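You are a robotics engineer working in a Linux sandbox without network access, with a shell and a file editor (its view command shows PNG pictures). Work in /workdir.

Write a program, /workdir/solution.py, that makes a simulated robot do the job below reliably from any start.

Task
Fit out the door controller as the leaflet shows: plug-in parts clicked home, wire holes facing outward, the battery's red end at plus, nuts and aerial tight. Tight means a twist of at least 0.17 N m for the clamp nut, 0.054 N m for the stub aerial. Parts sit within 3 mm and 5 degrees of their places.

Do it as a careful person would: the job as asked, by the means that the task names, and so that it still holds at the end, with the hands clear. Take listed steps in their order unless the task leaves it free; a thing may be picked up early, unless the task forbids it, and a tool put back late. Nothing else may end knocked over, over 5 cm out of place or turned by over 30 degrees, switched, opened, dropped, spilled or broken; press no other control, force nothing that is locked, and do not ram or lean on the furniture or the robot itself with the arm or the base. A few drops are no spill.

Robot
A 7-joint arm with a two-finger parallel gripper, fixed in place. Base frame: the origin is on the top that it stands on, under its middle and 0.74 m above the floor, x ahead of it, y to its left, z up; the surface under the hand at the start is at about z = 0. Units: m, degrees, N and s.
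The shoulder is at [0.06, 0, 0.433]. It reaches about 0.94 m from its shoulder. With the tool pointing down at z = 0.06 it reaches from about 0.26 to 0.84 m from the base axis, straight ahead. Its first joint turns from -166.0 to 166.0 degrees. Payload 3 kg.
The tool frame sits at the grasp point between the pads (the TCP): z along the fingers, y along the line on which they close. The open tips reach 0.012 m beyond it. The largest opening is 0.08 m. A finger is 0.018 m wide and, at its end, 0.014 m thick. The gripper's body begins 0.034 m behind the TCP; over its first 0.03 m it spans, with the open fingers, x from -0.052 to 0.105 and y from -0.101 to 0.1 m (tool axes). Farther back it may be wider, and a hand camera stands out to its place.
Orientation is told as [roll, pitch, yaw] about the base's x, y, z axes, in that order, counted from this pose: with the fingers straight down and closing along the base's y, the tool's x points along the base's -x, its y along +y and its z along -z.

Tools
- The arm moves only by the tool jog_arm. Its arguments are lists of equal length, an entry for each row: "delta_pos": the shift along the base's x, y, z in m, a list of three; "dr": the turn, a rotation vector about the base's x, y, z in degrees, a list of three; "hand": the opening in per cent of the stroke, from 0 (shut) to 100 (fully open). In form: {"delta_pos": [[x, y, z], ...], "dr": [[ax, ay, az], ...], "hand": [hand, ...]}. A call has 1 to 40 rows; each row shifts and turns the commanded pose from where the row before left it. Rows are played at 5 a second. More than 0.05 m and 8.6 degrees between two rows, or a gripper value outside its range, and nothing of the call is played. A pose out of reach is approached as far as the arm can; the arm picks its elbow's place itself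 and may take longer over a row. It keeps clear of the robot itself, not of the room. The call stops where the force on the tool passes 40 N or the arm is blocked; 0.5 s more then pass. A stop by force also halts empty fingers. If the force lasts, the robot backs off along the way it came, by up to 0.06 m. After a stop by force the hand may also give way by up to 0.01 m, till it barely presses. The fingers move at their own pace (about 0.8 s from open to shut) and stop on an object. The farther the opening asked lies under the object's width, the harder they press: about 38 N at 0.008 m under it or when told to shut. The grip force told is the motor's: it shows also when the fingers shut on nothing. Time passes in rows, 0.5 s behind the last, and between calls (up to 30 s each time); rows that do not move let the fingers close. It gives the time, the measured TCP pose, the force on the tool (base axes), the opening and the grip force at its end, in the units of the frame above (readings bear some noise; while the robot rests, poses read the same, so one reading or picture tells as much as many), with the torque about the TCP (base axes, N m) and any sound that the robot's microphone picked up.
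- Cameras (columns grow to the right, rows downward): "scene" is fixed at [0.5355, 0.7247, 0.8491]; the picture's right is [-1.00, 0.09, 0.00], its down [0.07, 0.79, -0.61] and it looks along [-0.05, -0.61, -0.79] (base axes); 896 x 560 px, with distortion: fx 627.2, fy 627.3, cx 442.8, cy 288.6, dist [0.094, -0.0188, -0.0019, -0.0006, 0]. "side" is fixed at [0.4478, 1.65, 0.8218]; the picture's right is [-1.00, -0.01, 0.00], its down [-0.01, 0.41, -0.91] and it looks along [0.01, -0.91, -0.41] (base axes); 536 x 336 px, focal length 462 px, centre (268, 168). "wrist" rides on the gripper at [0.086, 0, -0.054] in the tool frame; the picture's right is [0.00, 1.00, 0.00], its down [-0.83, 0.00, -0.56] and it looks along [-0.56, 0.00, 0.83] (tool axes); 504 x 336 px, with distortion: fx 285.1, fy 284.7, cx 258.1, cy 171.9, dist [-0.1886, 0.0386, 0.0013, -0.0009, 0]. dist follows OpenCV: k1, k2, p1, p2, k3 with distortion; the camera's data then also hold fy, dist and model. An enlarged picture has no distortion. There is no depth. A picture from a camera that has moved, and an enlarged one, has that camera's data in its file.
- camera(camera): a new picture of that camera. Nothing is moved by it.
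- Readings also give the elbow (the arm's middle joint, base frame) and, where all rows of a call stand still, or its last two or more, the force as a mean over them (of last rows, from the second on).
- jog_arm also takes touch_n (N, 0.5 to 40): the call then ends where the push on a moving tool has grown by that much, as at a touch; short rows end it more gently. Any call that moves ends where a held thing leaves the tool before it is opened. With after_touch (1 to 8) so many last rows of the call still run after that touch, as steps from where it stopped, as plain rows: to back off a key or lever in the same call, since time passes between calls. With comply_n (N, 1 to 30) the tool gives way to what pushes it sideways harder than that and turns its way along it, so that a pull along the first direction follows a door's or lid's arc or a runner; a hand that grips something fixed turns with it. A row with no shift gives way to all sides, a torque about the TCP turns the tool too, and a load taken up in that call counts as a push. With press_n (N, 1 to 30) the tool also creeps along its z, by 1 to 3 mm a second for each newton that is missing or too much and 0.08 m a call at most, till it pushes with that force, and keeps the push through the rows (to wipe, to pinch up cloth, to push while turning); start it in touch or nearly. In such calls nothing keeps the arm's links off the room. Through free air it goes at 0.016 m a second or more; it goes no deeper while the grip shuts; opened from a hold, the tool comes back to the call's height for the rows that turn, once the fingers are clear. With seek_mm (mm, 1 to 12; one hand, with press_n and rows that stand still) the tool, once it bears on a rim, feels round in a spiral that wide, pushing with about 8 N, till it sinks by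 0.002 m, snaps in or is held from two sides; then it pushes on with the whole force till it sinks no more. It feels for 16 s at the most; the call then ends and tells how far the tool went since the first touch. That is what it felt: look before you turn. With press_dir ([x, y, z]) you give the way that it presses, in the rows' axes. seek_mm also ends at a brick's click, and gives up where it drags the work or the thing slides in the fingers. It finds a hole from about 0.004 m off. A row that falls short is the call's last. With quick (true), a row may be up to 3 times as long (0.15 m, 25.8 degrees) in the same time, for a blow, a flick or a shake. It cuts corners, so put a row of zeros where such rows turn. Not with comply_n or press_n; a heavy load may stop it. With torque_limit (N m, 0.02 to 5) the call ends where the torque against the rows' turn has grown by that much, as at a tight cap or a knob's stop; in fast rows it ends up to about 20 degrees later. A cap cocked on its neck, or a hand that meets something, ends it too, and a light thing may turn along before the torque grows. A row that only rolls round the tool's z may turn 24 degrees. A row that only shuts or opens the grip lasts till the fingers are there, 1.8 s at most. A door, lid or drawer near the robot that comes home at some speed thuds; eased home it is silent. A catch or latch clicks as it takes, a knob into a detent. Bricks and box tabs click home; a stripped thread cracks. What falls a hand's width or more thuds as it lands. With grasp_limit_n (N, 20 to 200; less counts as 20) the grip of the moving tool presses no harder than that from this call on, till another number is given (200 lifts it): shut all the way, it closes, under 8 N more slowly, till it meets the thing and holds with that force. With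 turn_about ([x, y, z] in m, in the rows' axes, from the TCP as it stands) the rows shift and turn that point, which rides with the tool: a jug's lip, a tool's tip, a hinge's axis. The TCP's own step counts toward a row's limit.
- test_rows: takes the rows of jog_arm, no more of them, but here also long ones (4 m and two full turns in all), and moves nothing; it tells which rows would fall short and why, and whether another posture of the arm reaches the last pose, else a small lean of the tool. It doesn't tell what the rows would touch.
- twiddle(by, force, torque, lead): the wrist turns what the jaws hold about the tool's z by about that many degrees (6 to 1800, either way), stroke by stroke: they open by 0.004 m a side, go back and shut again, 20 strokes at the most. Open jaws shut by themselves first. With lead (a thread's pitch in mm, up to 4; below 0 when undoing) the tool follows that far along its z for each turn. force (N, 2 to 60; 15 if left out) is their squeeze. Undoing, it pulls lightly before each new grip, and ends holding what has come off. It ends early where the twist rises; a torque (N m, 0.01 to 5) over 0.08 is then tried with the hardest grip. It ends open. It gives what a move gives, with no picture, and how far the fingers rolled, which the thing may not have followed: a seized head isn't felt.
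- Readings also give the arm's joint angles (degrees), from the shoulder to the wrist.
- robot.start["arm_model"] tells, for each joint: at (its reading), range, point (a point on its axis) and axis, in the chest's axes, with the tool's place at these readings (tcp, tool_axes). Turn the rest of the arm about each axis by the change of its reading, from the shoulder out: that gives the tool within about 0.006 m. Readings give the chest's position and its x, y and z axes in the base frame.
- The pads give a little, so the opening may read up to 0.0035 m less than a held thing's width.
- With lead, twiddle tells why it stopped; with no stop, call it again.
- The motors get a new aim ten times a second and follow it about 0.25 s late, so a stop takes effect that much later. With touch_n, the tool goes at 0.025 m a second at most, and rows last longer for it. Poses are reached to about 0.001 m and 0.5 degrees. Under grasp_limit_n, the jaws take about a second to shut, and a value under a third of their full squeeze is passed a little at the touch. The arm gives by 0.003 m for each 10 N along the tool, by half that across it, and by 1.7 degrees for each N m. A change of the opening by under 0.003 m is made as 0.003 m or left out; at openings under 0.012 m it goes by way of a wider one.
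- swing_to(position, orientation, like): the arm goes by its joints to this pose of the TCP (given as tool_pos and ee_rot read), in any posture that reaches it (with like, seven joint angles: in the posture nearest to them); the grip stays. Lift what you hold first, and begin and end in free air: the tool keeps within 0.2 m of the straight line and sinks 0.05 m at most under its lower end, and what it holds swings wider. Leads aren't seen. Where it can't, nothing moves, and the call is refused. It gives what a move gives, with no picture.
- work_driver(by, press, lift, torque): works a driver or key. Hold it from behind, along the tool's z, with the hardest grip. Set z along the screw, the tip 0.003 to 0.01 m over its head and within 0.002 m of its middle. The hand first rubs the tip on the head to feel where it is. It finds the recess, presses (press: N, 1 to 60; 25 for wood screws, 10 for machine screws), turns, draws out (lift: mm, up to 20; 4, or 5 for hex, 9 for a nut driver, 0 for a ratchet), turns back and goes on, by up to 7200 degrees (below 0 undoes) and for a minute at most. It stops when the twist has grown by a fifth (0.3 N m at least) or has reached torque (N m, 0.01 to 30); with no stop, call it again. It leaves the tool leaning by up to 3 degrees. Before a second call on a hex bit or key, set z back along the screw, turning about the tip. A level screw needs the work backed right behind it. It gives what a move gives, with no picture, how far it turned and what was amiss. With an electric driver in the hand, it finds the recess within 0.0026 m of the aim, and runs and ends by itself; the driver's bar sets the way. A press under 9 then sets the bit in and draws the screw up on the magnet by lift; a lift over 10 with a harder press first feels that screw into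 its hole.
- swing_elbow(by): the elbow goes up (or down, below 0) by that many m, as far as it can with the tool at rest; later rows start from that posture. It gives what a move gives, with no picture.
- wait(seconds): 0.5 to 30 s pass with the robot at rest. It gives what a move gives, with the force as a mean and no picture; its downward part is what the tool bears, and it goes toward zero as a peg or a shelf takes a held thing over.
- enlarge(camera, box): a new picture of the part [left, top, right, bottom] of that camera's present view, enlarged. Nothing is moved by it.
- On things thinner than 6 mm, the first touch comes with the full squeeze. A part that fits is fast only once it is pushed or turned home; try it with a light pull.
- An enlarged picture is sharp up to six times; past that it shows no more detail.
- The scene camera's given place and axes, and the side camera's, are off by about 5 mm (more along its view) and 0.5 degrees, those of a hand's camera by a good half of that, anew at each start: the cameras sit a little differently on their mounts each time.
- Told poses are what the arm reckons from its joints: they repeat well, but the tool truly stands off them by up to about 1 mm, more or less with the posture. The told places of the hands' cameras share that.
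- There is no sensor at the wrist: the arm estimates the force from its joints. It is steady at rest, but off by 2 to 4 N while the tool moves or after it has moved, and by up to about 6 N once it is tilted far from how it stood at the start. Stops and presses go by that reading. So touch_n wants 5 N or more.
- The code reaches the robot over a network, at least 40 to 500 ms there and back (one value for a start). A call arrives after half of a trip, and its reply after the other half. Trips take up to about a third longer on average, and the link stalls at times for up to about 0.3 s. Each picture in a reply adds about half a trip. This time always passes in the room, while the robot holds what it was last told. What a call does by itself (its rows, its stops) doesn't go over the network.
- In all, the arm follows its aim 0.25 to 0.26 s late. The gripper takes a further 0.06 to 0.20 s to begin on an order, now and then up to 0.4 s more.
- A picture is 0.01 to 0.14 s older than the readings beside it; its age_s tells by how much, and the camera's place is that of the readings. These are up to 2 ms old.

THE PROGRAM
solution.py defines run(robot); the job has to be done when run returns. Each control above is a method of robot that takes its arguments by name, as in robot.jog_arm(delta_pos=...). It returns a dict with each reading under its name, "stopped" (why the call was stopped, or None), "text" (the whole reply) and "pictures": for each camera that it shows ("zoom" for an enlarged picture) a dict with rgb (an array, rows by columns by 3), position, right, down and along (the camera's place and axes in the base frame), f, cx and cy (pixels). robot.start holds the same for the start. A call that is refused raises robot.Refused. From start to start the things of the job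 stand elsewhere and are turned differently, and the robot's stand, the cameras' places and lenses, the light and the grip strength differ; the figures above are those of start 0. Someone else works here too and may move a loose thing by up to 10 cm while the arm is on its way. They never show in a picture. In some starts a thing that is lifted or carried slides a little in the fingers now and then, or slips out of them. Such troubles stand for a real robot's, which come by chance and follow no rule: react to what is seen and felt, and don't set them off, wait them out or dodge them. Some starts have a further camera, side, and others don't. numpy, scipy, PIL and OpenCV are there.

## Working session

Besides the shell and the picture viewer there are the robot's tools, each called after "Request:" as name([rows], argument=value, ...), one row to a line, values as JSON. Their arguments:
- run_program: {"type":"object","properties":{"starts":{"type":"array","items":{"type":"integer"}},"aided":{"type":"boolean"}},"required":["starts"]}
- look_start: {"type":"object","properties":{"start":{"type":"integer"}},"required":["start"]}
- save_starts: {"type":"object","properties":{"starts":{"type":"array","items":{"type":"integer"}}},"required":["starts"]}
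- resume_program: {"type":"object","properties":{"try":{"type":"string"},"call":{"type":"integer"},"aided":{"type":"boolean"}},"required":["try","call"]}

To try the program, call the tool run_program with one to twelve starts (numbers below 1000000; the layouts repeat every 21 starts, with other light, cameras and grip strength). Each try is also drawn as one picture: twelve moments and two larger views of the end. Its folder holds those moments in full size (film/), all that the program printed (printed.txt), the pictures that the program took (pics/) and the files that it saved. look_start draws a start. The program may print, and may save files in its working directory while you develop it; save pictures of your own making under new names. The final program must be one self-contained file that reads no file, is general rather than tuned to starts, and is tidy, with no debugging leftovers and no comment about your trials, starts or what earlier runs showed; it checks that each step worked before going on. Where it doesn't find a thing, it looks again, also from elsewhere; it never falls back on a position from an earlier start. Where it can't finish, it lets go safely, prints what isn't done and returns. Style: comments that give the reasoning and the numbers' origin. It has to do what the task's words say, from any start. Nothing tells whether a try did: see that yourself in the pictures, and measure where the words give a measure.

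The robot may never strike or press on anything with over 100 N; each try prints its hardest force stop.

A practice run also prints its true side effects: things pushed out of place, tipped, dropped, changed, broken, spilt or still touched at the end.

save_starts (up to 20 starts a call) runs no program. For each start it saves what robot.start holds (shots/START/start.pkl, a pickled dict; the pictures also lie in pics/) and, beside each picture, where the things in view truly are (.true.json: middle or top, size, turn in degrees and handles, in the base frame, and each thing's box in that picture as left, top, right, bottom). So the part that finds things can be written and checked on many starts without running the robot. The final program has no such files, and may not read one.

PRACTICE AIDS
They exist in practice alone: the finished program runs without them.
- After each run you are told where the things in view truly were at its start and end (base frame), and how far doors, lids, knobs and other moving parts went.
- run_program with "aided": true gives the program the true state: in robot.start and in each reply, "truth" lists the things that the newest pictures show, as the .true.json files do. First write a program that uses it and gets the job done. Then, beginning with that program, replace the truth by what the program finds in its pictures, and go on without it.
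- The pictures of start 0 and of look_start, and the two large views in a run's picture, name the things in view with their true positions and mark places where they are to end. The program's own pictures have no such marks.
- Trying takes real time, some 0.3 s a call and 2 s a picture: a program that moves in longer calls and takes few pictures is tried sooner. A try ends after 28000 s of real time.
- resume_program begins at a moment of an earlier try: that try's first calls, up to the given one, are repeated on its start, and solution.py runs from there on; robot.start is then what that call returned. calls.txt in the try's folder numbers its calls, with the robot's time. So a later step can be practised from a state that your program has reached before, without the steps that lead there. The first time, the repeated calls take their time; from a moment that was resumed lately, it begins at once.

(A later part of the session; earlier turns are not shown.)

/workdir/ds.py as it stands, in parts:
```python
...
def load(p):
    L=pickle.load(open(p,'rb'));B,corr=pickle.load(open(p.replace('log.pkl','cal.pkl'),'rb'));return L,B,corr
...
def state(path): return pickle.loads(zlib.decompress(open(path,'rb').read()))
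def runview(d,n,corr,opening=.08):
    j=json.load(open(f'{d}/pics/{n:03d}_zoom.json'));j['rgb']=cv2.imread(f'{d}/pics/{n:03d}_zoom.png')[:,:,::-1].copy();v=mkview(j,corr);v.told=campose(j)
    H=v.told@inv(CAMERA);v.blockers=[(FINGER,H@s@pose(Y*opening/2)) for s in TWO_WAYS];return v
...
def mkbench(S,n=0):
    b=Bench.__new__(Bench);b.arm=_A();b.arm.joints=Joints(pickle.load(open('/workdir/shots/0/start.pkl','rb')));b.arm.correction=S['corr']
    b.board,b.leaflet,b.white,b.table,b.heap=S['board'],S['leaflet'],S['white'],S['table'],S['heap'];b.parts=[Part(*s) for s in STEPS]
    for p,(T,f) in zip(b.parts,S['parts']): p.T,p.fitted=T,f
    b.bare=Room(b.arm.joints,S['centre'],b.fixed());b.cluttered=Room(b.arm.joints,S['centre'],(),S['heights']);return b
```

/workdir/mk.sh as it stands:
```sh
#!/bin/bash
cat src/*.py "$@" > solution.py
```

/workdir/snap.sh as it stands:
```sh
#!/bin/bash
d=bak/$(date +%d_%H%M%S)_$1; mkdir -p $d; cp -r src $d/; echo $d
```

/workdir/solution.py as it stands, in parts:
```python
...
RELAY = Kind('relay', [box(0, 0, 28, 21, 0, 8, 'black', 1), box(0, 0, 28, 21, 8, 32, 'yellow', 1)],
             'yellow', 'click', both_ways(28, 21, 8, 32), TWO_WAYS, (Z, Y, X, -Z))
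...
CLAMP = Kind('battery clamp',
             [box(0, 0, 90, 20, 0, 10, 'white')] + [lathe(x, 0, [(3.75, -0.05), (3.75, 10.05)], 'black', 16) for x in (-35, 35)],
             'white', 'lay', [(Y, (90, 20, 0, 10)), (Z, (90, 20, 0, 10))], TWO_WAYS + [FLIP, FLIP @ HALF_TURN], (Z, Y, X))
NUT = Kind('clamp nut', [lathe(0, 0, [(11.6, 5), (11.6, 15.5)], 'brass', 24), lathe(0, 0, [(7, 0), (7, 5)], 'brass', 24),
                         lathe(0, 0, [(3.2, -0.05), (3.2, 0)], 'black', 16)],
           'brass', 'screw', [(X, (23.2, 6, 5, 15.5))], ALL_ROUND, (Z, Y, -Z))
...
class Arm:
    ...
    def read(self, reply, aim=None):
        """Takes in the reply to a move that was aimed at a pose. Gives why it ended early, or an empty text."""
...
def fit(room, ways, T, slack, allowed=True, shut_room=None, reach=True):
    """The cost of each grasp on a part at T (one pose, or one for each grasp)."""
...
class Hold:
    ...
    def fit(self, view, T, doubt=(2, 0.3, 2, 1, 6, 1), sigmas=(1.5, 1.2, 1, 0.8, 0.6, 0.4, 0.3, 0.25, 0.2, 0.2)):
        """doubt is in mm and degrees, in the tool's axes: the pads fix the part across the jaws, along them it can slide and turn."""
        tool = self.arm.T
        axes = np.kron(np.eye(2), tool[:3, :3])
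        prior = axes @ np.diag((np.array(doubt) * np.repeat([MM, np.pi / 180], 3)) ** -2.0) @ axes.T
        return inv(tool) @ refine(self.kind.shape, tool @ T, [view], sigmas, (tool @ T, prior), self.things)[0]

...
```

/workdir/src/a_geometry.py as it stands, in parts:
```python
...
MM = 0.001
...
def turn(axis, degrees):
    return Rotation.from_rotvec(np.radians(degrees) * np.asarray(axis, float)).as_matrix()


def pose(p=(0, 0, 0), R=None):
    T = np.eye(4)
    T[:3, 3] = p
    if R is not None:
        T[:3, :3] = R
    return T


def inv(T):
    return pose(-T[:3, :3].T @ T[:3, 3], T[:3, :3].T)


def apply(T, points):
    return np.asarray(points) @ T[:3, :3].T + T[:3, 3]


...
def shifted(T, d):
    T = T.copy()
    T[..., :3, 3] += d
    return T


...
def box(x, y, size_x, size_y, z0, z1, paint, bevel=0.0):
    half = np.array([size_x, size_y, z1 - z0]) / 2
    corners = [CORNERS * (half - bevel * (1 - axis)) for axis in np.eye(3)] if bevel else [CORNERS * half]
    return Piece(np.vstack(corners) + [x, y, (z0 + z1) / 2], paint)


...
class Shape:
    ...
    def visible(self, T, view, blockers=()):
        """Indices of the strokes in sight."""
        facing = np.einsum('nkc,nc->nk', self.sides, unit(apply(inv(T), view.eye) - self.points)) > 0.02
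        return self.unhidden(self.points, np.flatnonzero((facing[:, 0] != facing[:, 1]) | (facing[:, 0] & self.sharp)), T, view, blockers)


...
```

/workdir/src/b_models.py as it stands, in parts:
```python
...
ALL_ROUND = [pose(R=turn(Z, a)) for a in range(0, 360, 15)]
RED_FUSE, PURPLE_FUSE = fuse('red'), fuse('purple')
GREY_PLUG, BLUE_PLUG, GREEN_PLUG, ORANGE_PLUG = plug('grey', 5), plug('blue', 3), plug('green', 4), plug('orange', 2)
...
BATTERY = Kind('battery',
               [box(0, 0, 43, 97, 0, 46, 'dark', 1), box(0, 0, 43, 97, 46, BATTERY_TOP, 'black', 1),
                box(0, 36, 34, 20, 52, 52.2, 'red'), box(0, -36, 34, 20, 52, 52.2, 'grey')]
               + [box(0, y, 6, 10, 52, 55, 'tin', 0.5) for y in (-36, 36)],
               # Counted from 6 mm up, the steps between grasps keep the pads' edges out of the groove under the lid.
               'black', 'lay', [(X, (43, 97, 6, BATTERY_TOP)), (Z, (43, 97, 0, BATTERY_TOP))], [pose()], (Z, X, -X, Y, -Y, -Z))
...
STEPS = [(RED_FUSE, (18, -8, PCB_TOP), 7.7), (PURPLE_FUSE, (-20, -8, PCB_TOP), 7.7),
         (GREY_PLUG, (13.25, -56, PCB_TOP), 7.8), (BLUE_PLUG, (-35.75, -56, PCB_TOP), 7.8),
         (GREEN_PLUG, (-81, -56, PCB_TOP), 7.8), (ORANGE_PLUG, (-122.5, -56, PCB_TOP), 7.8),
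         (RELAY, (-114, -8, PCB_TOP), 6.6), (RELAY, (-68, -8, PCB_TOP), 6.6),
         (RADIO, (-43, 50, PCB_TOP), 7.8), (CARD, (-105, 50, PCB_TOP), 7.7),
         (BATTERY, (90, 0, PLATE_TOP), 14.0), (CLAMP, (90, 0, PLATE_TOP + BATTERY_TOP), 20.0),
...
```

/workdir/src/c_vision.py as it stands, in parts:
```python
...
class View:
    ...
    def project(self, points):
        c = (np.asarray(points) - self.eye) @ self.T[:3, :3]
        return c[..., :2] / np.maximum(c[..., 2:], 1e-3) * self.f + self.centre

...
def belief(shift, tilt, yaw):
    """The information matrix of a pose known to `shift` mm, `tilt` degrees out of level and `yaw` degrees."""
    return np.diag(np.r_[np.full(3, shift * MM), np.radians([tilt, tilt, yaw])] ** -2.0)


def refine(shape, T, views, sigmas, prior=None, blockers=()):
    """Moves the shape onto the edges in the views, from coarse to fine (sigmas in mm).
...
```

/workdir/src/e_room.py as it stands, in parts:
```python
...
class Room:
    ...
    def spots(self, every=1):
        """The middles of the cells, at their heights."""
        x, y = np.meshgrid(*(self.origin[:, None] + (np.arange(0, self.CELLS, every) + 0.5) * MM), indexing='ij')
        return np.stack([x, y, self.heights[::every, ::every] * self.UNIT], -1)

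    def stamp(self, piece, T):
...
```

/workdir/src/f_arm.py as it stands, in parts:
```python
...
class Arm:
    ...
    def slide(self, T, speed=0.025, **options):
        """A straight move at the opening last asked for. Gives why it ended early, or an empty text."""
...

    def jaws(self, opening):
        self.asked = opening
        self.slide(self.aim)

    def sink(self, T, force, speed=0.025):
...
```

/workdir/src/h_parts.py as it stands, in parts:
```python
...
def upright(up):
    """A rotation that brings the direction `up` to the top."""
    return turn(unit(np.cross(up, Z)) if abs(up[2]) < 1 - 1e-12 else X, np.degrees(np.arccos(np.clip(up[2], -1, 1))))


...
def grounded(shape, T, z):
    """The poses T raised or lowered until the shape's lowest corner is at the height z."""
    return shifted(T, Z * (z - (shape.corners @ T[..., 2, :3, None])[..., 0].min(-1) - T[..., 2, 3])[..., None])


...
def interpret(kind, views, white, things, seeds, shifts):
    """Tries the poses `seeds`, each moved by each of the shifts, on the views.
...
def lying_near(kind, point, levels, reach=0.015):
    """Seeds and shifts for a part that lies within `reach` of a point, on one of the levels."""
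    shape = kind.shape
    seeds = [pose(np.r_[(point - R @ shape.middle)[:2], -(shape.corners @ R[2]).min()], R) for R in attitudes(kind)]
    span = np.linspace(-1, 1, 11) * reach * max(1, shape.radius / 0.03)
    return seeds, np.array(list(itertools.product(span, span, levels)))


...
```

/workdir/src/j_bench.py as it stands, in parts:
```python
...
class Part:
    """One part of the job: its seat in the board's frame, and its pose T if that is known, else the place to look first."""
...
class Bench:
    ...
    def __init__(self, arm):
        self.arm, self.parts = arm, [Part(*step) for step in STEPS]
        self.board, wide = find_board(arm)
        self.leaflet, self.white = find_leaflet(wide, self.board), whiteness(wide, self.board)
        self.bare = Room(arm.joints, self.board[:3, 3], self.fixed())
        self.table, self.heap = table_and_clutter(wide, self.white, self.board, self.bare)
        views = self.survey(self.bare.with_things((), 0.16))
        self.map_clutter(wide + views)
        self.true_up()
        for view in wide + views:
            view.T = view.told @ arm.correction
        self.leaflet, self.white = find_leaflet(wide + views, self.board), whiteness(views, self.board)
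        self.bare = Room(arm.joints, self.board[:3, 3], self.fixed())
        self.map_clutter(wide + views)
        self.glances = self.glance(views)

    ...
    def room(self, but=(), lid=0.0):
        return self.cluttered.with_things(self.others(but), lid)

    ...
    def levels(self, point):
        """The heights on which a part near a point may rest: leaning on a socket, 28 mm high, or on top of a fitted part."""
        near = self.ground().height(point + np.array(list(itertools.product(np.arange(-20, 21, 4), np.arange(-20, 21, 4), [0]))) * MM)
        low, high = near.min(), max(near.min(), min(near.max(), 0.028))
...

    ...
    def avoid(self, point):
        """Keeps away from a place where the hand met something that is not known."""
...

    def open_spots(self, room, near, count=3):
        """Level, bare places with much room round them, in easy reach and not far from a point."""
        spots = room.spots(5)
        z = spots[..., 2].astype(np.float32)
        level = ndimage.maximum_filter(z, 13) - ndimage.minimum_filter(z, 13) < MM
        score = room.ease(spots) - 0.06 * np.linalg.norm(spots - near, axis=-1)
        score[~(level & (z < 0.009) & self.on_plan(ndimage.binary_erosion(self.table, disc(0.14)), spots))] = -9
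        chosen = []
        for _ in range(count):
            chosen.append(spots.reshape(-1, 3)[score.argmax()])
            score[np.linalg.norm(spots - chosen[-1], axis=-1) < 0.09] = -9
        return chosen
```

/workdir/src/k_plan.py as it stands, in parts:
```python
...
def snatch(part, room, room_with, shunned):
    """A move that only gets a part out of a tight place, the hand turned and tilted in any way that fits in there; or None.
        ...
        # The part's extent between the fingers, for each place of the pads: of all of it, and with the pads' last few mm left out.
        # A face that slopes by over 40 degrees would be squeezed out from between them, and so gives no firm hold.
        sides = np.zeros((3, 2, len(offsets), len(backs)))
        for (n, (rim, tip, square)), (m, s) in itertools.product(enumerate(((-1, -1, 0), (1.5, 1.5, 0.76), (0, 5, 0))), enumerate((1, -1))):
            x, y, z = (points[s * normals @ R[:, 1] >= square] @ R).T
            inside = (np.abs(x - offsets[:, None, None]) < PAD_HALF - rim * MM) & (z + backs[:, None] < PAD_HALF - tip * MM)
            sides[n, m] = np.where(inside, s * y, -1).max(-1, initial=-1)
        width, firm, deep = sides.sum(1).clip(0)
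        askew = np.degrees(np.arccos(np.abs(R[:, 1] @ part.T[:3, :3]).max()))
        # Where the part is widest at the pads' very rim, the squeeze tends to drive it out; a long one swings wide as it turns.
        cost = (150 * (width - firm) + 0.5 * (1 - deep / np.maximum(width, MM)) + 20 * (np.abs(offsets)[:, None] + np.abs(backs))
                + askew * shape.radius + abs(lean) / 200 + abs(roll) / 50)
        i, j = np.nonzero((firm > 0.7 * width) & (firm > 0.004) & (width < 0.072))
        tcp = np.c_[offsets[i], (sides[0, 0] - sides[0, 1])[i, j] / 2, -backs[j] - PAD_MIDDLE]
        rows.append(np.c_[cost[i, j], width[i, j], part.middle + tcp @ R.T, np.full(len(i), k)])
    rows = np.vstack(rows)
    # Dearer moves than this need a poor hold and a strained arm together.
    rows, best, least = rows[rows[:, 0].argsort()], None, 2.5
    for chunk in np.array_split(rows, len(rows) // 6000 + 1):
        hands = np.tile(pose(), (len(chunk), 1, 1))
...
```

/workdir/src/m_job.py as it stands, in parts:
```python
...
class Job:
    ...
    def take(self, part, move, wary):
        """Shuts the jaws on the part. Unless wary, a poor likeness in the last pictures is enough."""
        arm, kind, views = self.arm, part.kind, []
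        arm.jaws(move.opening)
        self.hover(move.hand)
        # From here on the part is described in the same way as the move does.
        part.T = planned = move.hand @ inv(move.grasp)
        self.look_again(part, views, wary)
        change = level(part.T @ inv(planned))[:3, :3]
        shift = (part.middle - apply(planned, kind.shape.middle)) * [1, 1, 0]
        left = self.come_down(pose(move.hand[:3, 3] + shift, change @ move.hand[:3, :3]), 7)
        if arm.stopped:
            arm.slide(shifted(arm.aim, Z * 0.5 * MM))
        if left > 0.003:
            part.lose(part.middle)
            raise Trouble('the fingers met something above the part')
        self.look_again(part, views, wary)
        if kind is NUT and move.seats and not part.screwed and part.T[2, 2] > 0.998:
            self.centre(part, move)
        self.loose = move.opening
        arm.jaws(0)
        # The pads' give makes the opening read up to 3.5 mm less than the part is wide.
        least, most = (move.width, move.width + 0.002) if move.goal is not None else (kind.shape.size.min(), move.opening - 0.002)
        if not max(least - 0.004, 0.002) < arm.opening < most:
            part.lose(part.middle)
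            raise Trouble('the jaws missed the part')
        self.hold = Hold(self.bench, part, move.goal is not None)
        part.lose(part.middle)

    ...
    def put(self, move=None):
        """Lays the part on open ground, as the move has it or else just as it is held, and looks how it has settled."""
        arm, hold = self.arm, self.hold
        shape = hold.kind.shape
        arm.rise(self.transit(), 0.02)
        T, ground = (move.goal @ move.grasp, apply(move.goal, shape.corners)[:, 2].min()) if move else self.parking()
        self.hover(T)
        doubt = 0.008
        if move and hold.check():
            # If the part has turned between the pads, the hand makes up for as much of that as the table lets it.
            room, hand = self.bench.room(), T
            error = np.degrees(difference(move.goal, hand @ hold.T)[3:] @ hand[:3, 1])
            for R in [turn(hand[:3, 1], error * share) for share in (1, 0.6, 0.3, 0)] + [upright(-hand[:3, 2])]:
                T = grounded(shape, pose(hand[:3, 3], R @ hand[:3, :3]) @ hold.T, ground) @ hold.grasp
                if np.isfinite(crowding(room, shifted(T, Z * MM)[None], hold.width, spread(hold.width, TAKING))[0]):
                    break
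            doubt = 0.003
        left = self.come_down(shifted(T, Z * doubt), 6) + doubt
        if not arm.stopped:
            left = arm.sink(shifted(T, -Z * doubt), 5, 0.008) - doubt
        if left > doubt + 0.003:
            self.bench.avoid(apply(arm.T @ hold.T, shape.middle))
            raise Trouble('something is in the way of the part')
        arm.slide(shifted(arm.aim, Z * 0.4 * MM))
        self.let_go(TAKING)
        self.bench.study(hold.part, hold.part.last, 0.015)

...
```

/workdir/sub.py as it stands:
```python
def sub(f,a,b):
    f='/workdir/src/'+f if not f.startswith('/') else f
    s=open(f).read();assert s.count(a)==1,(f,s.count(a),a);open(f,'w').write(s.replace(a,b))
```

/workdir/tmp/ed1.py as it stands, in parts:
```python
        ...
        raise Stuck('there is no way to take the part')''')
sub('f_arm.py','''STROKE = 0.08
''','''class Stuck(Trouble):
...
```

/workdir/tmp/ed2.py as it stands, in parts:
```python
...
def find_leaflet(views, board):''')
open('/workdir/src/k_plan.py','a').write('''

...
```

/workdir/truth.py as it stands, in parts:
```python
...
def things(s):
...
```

```bash
cd /workdir; ls runs/025_start1/*.pkz runs/02[0-4]_start22/*.pkz 2>/dev/null| head; cat > t92.py <<'E'
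from ds import *
np.set_printoptions(precision=3,suppress=True,linewidth=200)
S=state(sorted(glob.glob('runs/025_start1/*.pkz'))[0]);b=mkbench(S)
for p in b.parts: p.T,p.fitted=None,False
d='runs/027_start211';views=[runview(d,n,pose()) for n in (122,124)]
pt=np.array([0.172,0.243,0.012])
T,score,lead,sh=interpret(PURPLE_FUSE,views,b.white,[],*lying_near(PURPLE_FUSE,pt,b.levels(pt),0.015));print(T,score,lead,sh,apply(T,PURPLE_FUSE.shape.middle))
T=shifted(T,pt-apply(T,PURPLE_FUSE.shape.middle));T=grounded(PURPLE_FUSE.shape,T,0.0)
part=b.parts[1];part.T=T
pickle.dump(T,open('tmp/f211.pkl','wb'))
print(inv(b.board)@T)
m=snatch(part,b.room([part]),b.room(),[]);print(m.width,m.opening,m.grasp,m.hand)
E
OMP_NUM_THREADS=1 python3 t92.py
```

```text
runs/025_start1/state00.pkz
runs/025_start1/state01.pkz
runs/025_start1/state02.pkz
runs/025_start1/state03.pkz
runs/025_start1/state04.pkz
runs/025_start1/state05.pkz
runs/025_start1/state06.pkz
runs/025_start1/state07.pkz
runs/025_start1/state08.pkz
runs/025_start1/state09.pkz
[[-0.193 -0.435 -0.879  0.183]
 [-0.874  0.484 -0.048  0.244]
 [ 0.446  0.759 -0.474  0.014]
 [ 0.     0.     0.     1.   ]] 164.18161 54.426544 [0.571 0.55 ] [0.173 0.243 0.009]
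[[ 0.482 -0.65  -0.588 -0.394]
 [-0.754  0.034 -0.656  0.015]
 [ 0.446  0.759 -0.474  0.016]
 [ 0.     0.     0.     1.   ]]
0.022 0.038 [[-0.91  -0.193 -0.368  0.004]
 [ 0.416 -0.435 -0.799  0.009]
 [-0.006 -0.879  0.476  0.006]
 [ 0.     0.     0.     1.   ]] [[ 0.     1.    -0.     0.171]
 [ 0.996 -0.    -0.087  0.244]
 [-0.087  0.    -0.996  0.022]
 [ 0.     0.     0.     1.   ]]
```

```bash
cd /workdir; python3 - <<'E'
import json,glob
for f in glob.glob('shots/211/pics/*.true.json'):
    t=json.load(open(f));t=t['things'] if isinstance(t,dict) else t
    for x in t:
        if 'purple' in x['name']: print(x)
E
cat >> t92.py <<'E'
def draw(view,shape,T):
    im=(255*(view.rgb/255.)**.7).astype(np.uint8)[:,:,::-1].copy();i=shape.visible(T,view)
    a=view.project(apply(T,shape.points[i]-shape.strokes[i]*.25));b=view.project(apply(T,shape.points[i]+shape.strokes[i]*.25))
    for p,q in zip((a*16).astype(int).tolist(),(b*16).astype(int).tolist()): cv2.line(im,p,q,(0,255,255),1,cv2.LINE_AA,4)
    return im
vs=[runview(d,n,pose()) for n in (122,124,258,262)];ims=[]
for v in vs:
    U=T
    c=v.size/2;U=refine(PURPLE_FUSE.shape,T,[v],(4,3,3,2,2,1.5,1,.8,.5,.4,.3),(T,belief(5,1,1)))[0]
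    ims.append(draw(v,PURPLE_FUSE.shape,U))
cv2.imwrite('v/m1.png',np.hstack(ims))
E
OMP_NUM_THREADS=1 python3 t92.py >/dev/null
```

```text
{'name': 'purple plug-in fuse', 'centre': [0.172, 0.243, 0.012], 'size': [0.019, 0.006, 0.021], 'yaw': -102.0, 'tilt': 121, 'foot_top_z': [0.0, 0.024]}
{'name': 'purple plug-in fuse', 'centre': [0.172, 0.243, 0.012], 'size': [0.019, 0.006, 0.021], 'yaw': -102.0, 'tilt': 121, 'foot_top_z': [0.0, 0.024]}
{'name': 'purple plug-in fuse', 'centre': [0.172, 0.243, 0.012], 'size': [0.019, 0.006, 0.021], 'yaw': -102.0, 'tilt': 121, 'foot_top_z': [0.0, 0.024], 'box': [286, 215, 298, 223]}
```

View /workdir/v/m1.png

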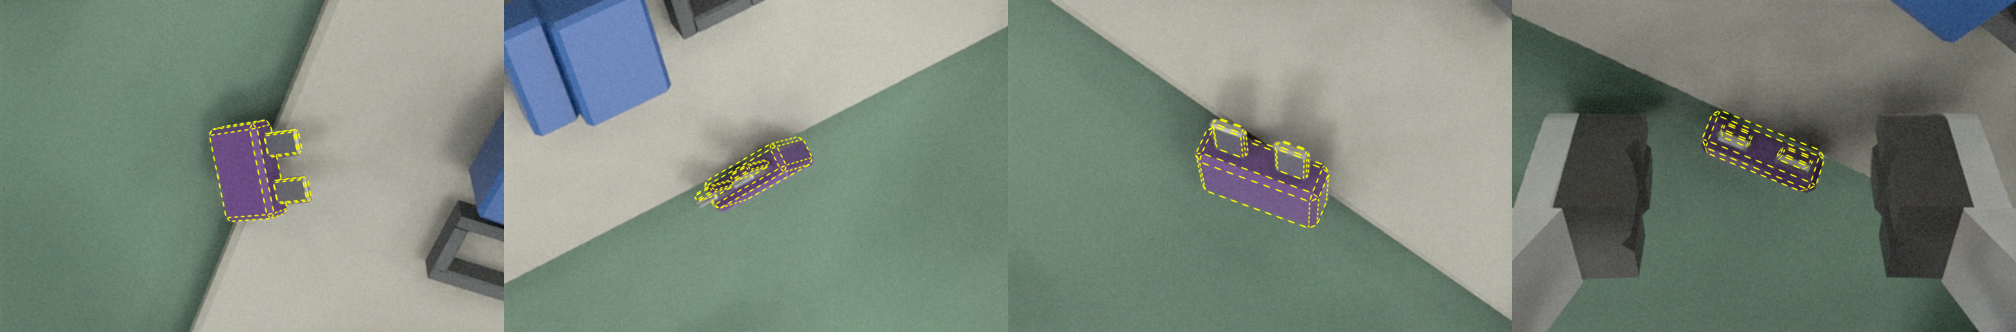

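```bash
cd /workdir; cat x_sel.py; echo ------; cat x_drop.py; grep -n "avoid" src/*.py dbg.py; grep -n "def stamp" -A12 src/e_room.py; grep -n "def ease" -A14 src/e_room.py; grep -n "grasp_limit\|def jog_arm" fake.py
```

```text
def _w(j):
    b=j.bench;b.take_stock()
    if b.parts[0].T is None or b.parts[0].middle[0]>.45: j.fit(b.parts[0])
    else:
        for p in sorted(b.parts[6:8],key=lambda p:p.middle[1] if p.T is not None else -9)[:1]: j.fit(p)
    true=b.board;wrong=shifted(true@pose(R=turn(Z,2)),np.array([.03,-.012,0]))
    for p in b.parts:
        if p.T is not None and b.bare.height(p.middle)>0: p.T=wrong@inv(true)@p.T
    b.board=wrong;b.bare=Room(j.arm.joints,wrong[:3,3],b.fixed());b.check_board();P('BOARD ERROR',(difference(b.board,true)*U6).round(2))
Job.work=_w
------

_S['cap']=3300;_lu=Job.line_up
def _line(j,seat):
    p,arm=j.hold.part,j.arm;key=('drops',id(p));rng=_S.setdefault('rng',np.random.default_rng(int(abs(arm.robot.start['tool_pos'][0])*1e4)))
    if _S.setdefault(key,0)<(2 if p is j.bench.parts[13] else 1):
        _S[key]+=1;arm.rise(j.transit(),.02);off=rng.normal(size=3)*[1,1,0]*rng.choice([.003,.02,.04])
        try: j.hover(shifted(seat@j.hold.grasp,off))
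        except Trouble: j.hover(seat@j.hold.grasp)
        arm.load=np.zeros((0,3));arm.jaws(max(arm.opening+.005,.013));arm.slide(shifted(arm.aim,np.r_[rng.normal(size=2)*.01,.02]),.1);arm.jaws(0)
        P('DROP',p.kind.name,(off*1e3).round());raise Slipped('dropped')
    return _lu(j,seat)
Job.line_up=_line
def _screw(j,seat):
    arm,h=j.arm,j.hold;arm.load=np.zeros((0,3));arm.asked=spread(h.width,.012)
    arm.read(arm.robot.twiddle(by=360,force=20,torque=.05,lead=j.THREADS[h.kind][1]));h.part.screwed=TIGHT;h.part.fitted=True
Job.screw=_screw
def _w(j):
    j.bench.take_stock()
    try:
        for p in j.bench.parts:
            if all(o.fitted for o in j.bench.parts if o.kind is {CLAMP:BATTERY,NUT:CLAMP}.get(p.kind)): j.fit(p)
    except Exception: P(__import__('traceback').format_exc());raise
Job.work=_w
print=lambda *a,**k:__import__('builtins').print(*a,**k) if k or 'done' in a[0] or 'fitted' in a[0] or 'Stopped' in a[0] else None
src/j_bench.py:280:    def avoid(self, point):
src/m_job.py:214:            self.bench.avoid(apply(arm.T @ hold.T, shape.middle))
32:    def stamp(self, piece, T):
33-        corners = (apply(T, piece.corners)[:, :2] - self.origin) / MM
34-        (i0, j0), (i1, j1) = np.clip([np.floor(corners.min(0)), np.ceil(corners.max(0))], 0, self.CELLS).astype(int)
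35-        x, y = self.origin[0] + (np.arange(i0, i1)[:, None] + 0.5) * MM, self.origin[1] + (np.arange(j0, j1) + 0.5) * MM
36-        top, bottom = np.full((i1 - i0, j1 - j0), 2.0), np.full((i1 - i0, j1 - j0), -2.0)
37-        for a, b, c, d in piece.planes @ inv(T):
38-            level = -(a * x + b * y + d) / (c if abs(c) > 1e-6 else 1e-6)
39-            top, bottom = (np.minimum(top, level), bottom) if c > -1e-6 else (top, np.maximum(bottom, level))
40-        patch = self.heights[i0:i1, j0:j1]
41-        patch[:] = np.maximum(patch, np.where(top >= bottom, top / self.UNIT, 0))
42-
43-    def height(self, points, margin=0):
44-        """The greatest height within `margin` mm of each point."""
58:    def ease(self, points):
59-        """How well a part could be handled at each point: the room round it, up to 0.12 m, less a toll for being near or far."""
60-        room_round = ndimage.distance_transform_edt(self.heights[::5, ::5] * self.UNIT < 0.02) * 0.005
61-        cell = ((points[..., :2] - self.origin) / 0.005).astype(int).clip(0, self.CELLS // 5 - 1)
62-        out = np.linalg.norm(points[..., :2] - self.joints.shoulder[:2], axis=-1)
63-        return np.minimum(room_round[cell[..., 0], cell[..., 1]], 0.12) - 0.6 * np.maximum(np.abs(out - 0.48) - 0.07, 0)
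64-
65-    def arm_gap(self, q):
66-        """How far the arm stays from itself and, up to the wrist, from the room; the last link counts as part of the hand."""
67-        if 'balls' not in self.spread:
68-            coarse = self.heights.reshape(self.CELLS // 10, 10, -1, 10).max((1, 3)) * self.UNIT
69-            distance = np.maximum(np.hypot(*np.mgrid[-8:9, -8:9]) * 0.01 - 0.02, 0)
70-            cap = np.sqrt(np.maximum(BALL ** 2 - distance ** 2, 0))
71-            self.spread['balls'] = ndimage.grey_dilation(coarse, footprint=distance <= BALL, structure=cap, mode='nearest')
72-        T, balls = self.joints.chain(q)
50:    def jog_arm(s,delta_pos,dr,hand,**k):
```

```bash
cd /workdir; python3 - <<'E'
from sub import sub
sub('j_bench.py','''    def avoid(self, point):
        """Keeps away from a place where the hand met something that is not known."""
        self.cluttered.stamp(box(0, 0, 30, 30, 0, point[2] / MM, 'dark'), pose(point * [1, 1, 0]))

''','')
sub('j_bench.py','''        self.arm, self.parts = arm, [Part(*step) for step in STEPS]
''','''        self.arm, self.parts = arm, [Part(*step) for step in STEPS]
        # Places where a part that was being laid down met something that is not known.
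        self.blocked = []
''')
sub('j_bench.py','''        chosen = []
        for _ in range(count):
            chosen.append(spots.reshape(-1, 3)[score.argmax()])
            score[np.linalg.norm(spots - chosen[-1], axis=-1) < 0.09] = -9
''','''        for point in self.blocked:
            score -= np.linalg.norm((spots - point)[..., :2], axis=-1) < 0.07
        chosen = []
        for _ in range(count):
            chosen.append(spots.reshape(-1, 3)[score.argmax()])
            score[np.linalg.norm(spots - chosen[-1], axis=-1) < 0.09] = -9
''')
sub('m_job.py','''        if left > doubt + 0.003:
            self.bench.avoid(apply(arm.T @ hold.T, shape.middle))
''','''        # A part that is held just anyhow may have swung or slid down between the pads, and then lands that much sooner.
        if left > doubt + (0.003 if move else min(shape.radius, 0.025)):
            self.bench.blocked.append(apply(arm.T @ hold.T, shape.middle))
''')
sub('m_job.py','''        self.loose = move.opening
        arm.jaws(0)
''','''        self.loose = move.opening
        # Pads that do not meet a light part squarely can shoot it away; half the squeeze stores a quarter of the energy.
        arm.jaws(0, gently=move.goal is None and kind is not BATTERY)
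''')
sub('f_arm.py','''    def jaws(self, opening):
        self.asked = opening
        self.slide(self.aim)
''','''    def jaws(self, opening, gently=False):
        """Sets the opening. 20 N is the least squeeze that can be asked for, and 200 N lifts the limit."""
        self.asked = opening
        self.slide(self.aim, grasp_limit_n=20 if gently else 200)
''')
sub('k_plan.py','''        askew = np.degrees(np.arccos(np.abs(R[:, 1] @ part.T[:3, :3]).max()))
        # Where the part is widest at the pads' very rim, the squeeze tends to drive it out; a long one swings wide as it turns.
''','''        facing = np.abs(R[:, 1] @ part.T[:3, :3])
        askew = np.degrees(np.arccos(min(max(*facing, np.hypot(*facing[:2]) * (part.kind.same is ALL_ROUND)), 1)))
        # Where the part is widest at the pads' very rim, the squeeze tends to drive it out; a long one swings wide as it turns.
        # One that is taken askew by its ends, and is slender, snaps round between the pads.
''')
sub('k_plan.py','''                + askew * shape.radius + abs(lean) / 200 + abs(roll) / 50)''','''                + askew * (shape.radius + 0.015 * np.clip(width / shape.size.min() - 1, 0, 2)) + abs(lean) / 200 + abs(roll) / 50)''')
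E
sed -i 's/b.parts=\[Part(\*s) for s in STEPS\]$/b.parts=[Part(*s) for s in STEPS];b.blocked=[]/' ds.py; grep -c blocked ds.py; ./mk.sh
cat > t93.py <<'E'
from ds import *
np.set_printoptions(precision=3,suppress=True,linewidth=200)
S=state(sorted(glob.glob('runs/025_start1/*.pkz'))[0]);b=mkbench(S)
for p in b.parts: p.T,p.fitted=None,False
part=b.parts[1];part.T=pickle.load(open('tmp/f211.pkl','rb'))
b.parts[3].T=pose([0.224,0.224,0.016],turn(Z,-46)@upright(Y))@pose(-BLUE_PLUG.shape.middle)
m=snatch(part,b.room([part]),b.room(),[]);print(m.width,m.opening,m.grasp,m.hand,sep='\n')
E
OMP_NUM_THREADS=1 python3 t93.py; cat dv.py | head -12
```

```text
1
0.02
0.03
[[ 0.121 -0.972 -0.2    0.003]
 [ 0.877  0.199 -0.437  0.01 ]
 [ 0.465 -0.123  0.877  0.005]
 [ 0.     0.     0.     1.   ]]
[[-0.814  0.209 -0.542  0.173]
 [ 0.296  0.952 -0.078  0.245]
 [ 0.5   -0.224 -0.837  0.022]
 [ 0.     0.     0.     1.   ]]
"dev helpers: load the sources, views from logs, overlays"
import glob,pickle,os,time
for _f in sorted(glob.glob('/workdir/src/*.py')): exec(compile(open(_f).read(),_f,'exec'))
from mont import mont
def campose(pic):
    U,_,V=np.linalg.svd(np.array([pic['right'],pic['down'],pic['along']]).T); return pose(pic['position'],U@V)
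def mkview(pic,corr=np.eye(4),off=0.5):
    return View(pic['rgb'],pic['f'],[pic['cx']-off,pic['cy']-off],campose(pic)@corr)
def overlay(view,items,k=2,edges=False,gamma=0.7,crop=None):
    im=(255*(view.rgb/255.)**gamma).astype(np.uint8)[:,:,::-1]
    im=cv2.resize(im,None,fx=k,fy=k,interpolation=cv2.INTER_CUBIC)
    f=lambda p:tuple(np.round(((p+0.5)*k-0.5)*16).astype(int).tolist())
```

```bash
cd /workdir; python3 - <<'E'
s=open('x_drop.py').read()
s=s.replace("for p in j.bench.parts:\n            if all(o.fitted for o in j.bench.parts if o.kind is {CLAMP:BATTERY,NUT:CLAMP}.get(p.kind)): j.fit(p)","for k in (1,0,6,7): j.fit(j.bench.parts[k])")
s=s.replace("(2 if p is j.bench.parts[13] else 1)","(1 if p.kind is RELAY else 2)").replace("rng.choice([.003,.02,.04])","rng.choice([.015,.03])").replace("3300","1500")
open('x_fuse.py','w').write(s)
E
tail -8 x_fuse.py; ./snap.sh gentle; ./mk.sh dbg.py x_fuse.py; python3 -c "import ast;ast.parse(open('solution.py').read())"; sed -n 70,130p dbg.py | cut -c1-200
```

```text
Job.screw=_screw
def _w(j):
    j.bench.take_stock()
    try:
        for k in (1,0,6,7): j.fit(j.bench.parts[k])
    except Exception: P(__import__('traceback').format_exc());raise
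Job.work=_w
print=lambda *a,**k:__import__('builtins').print(*a,**k) if k or 'done' in a[0] or 'fitted' in a[0] or 'Stopped' in a[0] else None
bak/30_171052_gentle
_wrap(Job,'look_again',lambda *a:P('     shares',np.round(_S.pop('sh',[9])[-1],2)))
_wrap(_G,'match_board',lambda r,dt,*a:P('match_board',round(r[1],2)))
def _a(r,dt,T,stations,c,j):
    P('calibrate',len(stations),r[0][:3,3]*1e3,round(np.degrees(np.arctan2(r[0][1,0],r[0][0,0])),2),difference(r[1],pose())*U6,round(dt,1))
    pickle.dump(dict(T=T,stations=[[_pack(v) for v in s] for q,s in stations],q=[q for q,s in stations],r=r),open('cal.pkl','wb'))
_wrap(_G,'calibrate',_a)
def _a(r,dt,part,*a):
    if r is None: return P('PLAN none',part.kind.name,round(dt,1))
    g=r.grasp;lean=lambda H:round(np.degrees(np.arccos(min(-H[2,2],1)))*np.sign(H[2,0]+1e-9))
    P('PLAN',part.kind.name,'up',part.T[2,:3],'width',round(r.width*1e3,1),round(r.opening*1e3),'at',(g[:3,3]*1e3).round(1),'lean',lean(r.hand),'SNATCH' if r.goal is None else (lean(r.goal@g),'SEAT' i
_wrap(_G,'plan',_a);_wrap(_G,'snatch',_a)
_chk=Hold.check
def _check(h):
    T0=h.T;_S['sh']=[];r=_chk(h);d=difference(h.T,T0);c=h.kind.shape.middle;d[:3]=apply(h.T,c)-apply(T0,c)
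    P('   CHECK',r,np.array(_S.pop('sh')),'moved' if d.any() else '',(d*U6).round(1) if d.any() else '');return r
Hold.check=_check
_wrap(Arm,'push',lambda r,dt,a,T,f:P('   PUSH',f,'left',round(r*1e3,1),'clicked',a.clicked))
_wrap(Job,'line_up',lambda r,dt,j,seat:P('   LINEUP shift',((r-seat)[:3,3]*1e3).round(1)))
_wrap(Job,'enter',lambda r,dt,j,seat,f:P('   ENTERED at',((r-seat)[:3,3]*1e3).round(1),'off',(((j.arm.T@j.hold.T)-seat)[:3,3]*1e3).round(1)))
_wrap(Job,'screw',lambda r,dt,j,seat:P('   SCREWED',j.hold.part.screwed))
_wrap(Job,'recover',lambda r,dt,j,t:P('RECOVERED from',t))
_wrap(Bench,'off_seat',lambda r,dt,b,p:P('   off_seat',round(r[0]*1e3,1),round(r[1]*1e3,1),round(r[2],1)) if r[0]<.02 else None)
_wrap(Room,'low_route',lambda r,dt,*a:P('   low_route',None if r is None else len(r),round(dt,1)))
def _state(b): return dict(board=b.board,leaflet=b.leaflet,white=b.white,table=b.table,heap=b.heap,corr=b.arm.correction,parts=[(p.T,p.fitted) for p in b.parts],heights=b.cluttered.heights,centre=b.cl
def _dump(b,name):
    import zlib;open(name,'wb').write(zlib.compress(pickle.dumps(_state(b)),1))
_wrap(Bench,'take_stock',lambda r,dt,b:(P('stock missing',[p.kind.name for p in b.parts if p.T is None],round(dt),'MB',__import__('resource').getrusage(0).ru_maxrss//1024),_dump(b,'stock.pkz')))
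_wrap(Bench,'survey',lambda r,dt,b,*a:P('survey',len(r)//4,round(dt)))
_wrap(Bench,'__init__',lambda r,dt,b,*a:P('bench',round(dt)))
_wrap(Job,'fit',lambda r,dt,j,p:(P('FITTED' if p.fitted else 'LEFT' if p.screwed else 'FAILED',p.kind.name,'cpu',round(time.process_time()),'real',round(time.time()-_t0)),_dump(j.bench,f'state{j.bench
def _a(r,dt,room,q0,q1,load):
    if r is None:
        import zlib;P('   NO ROUTE',_S['n'],q0,q1);open(f"noroute{_S['n']}.pkz",'wb').write(zlib.compress(pickle.dumps((room.centre,room.heights,room.lid,q0,q1,load)),1))
_wrap(Room,'route',_a)
_fit=Job.fit
def _f(j,p): _S['kind']=p.kind.name;return _fit(j,p)
Job.fit=_f
_work=Job.work
def _w(j):
    try: _work(j)
    except Exception: P(__import__('traceback').format_exc());raise
Job.work=_w
for _n in('take','put','seat'): _wrap(Job,_n,None)
_wrap(Bench,'find_again',lambda r,dt,b,p:P('find_again',p.kind.name,r))
_run=run
def run(robot): _run(_Robot(robot))
_wrap(_G,'drag',lambda r,dt,p,*a:P('DRAG',r and (r.hand[:3,3]*1e3,Rotation.from_matrix(r.hand[:3,:3]@DOWN).as_euler('xyz',degrees=True),r.opening,r.way*1e3),round(dt,1)))
_wrap(Job,'draw',None)
_cb=Bench.check_board
def _f2(b):
    o=b.board;t=time.process_time();_cb(b);P('CHECK_BOARD',(difference(b.board,o)*U6).round(1),round(time.process_time()-t,1))
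Bench.check_board=_f2
def _a(r,dt,shape,*a):
    if shape is CHASSIS: P('   agree',round(r[1]/max(r[0],1e-3),2))
_wrap(_G,'agreement',_a)
_wrap(_G,'peel',lambda r,dt,s,*a:P('PEEL',s,r and (r[0][:3,3]*1e3,Rotation.from_matrix(r[0][:3,:3]@DOWN).as_euler('xyz',degrees=True),r[1]*1e3),round(dt,1)))
_wrap(Job,'uncover',lambda r,dt,*a:P('UNCOVER',r))
def _a(r,dt,b,point):
    _S['img']+=1;n=f"d{_S['img']:03d}_lookover";pickle.dump(dict(views=[_pack(g.view) for g in r],point=point),open(n+'.pkl','wb'));P('  look_over',n[:4],point*1e3)
_wrap(Bench,'look_over',_a)
_ch=Job.choose
```

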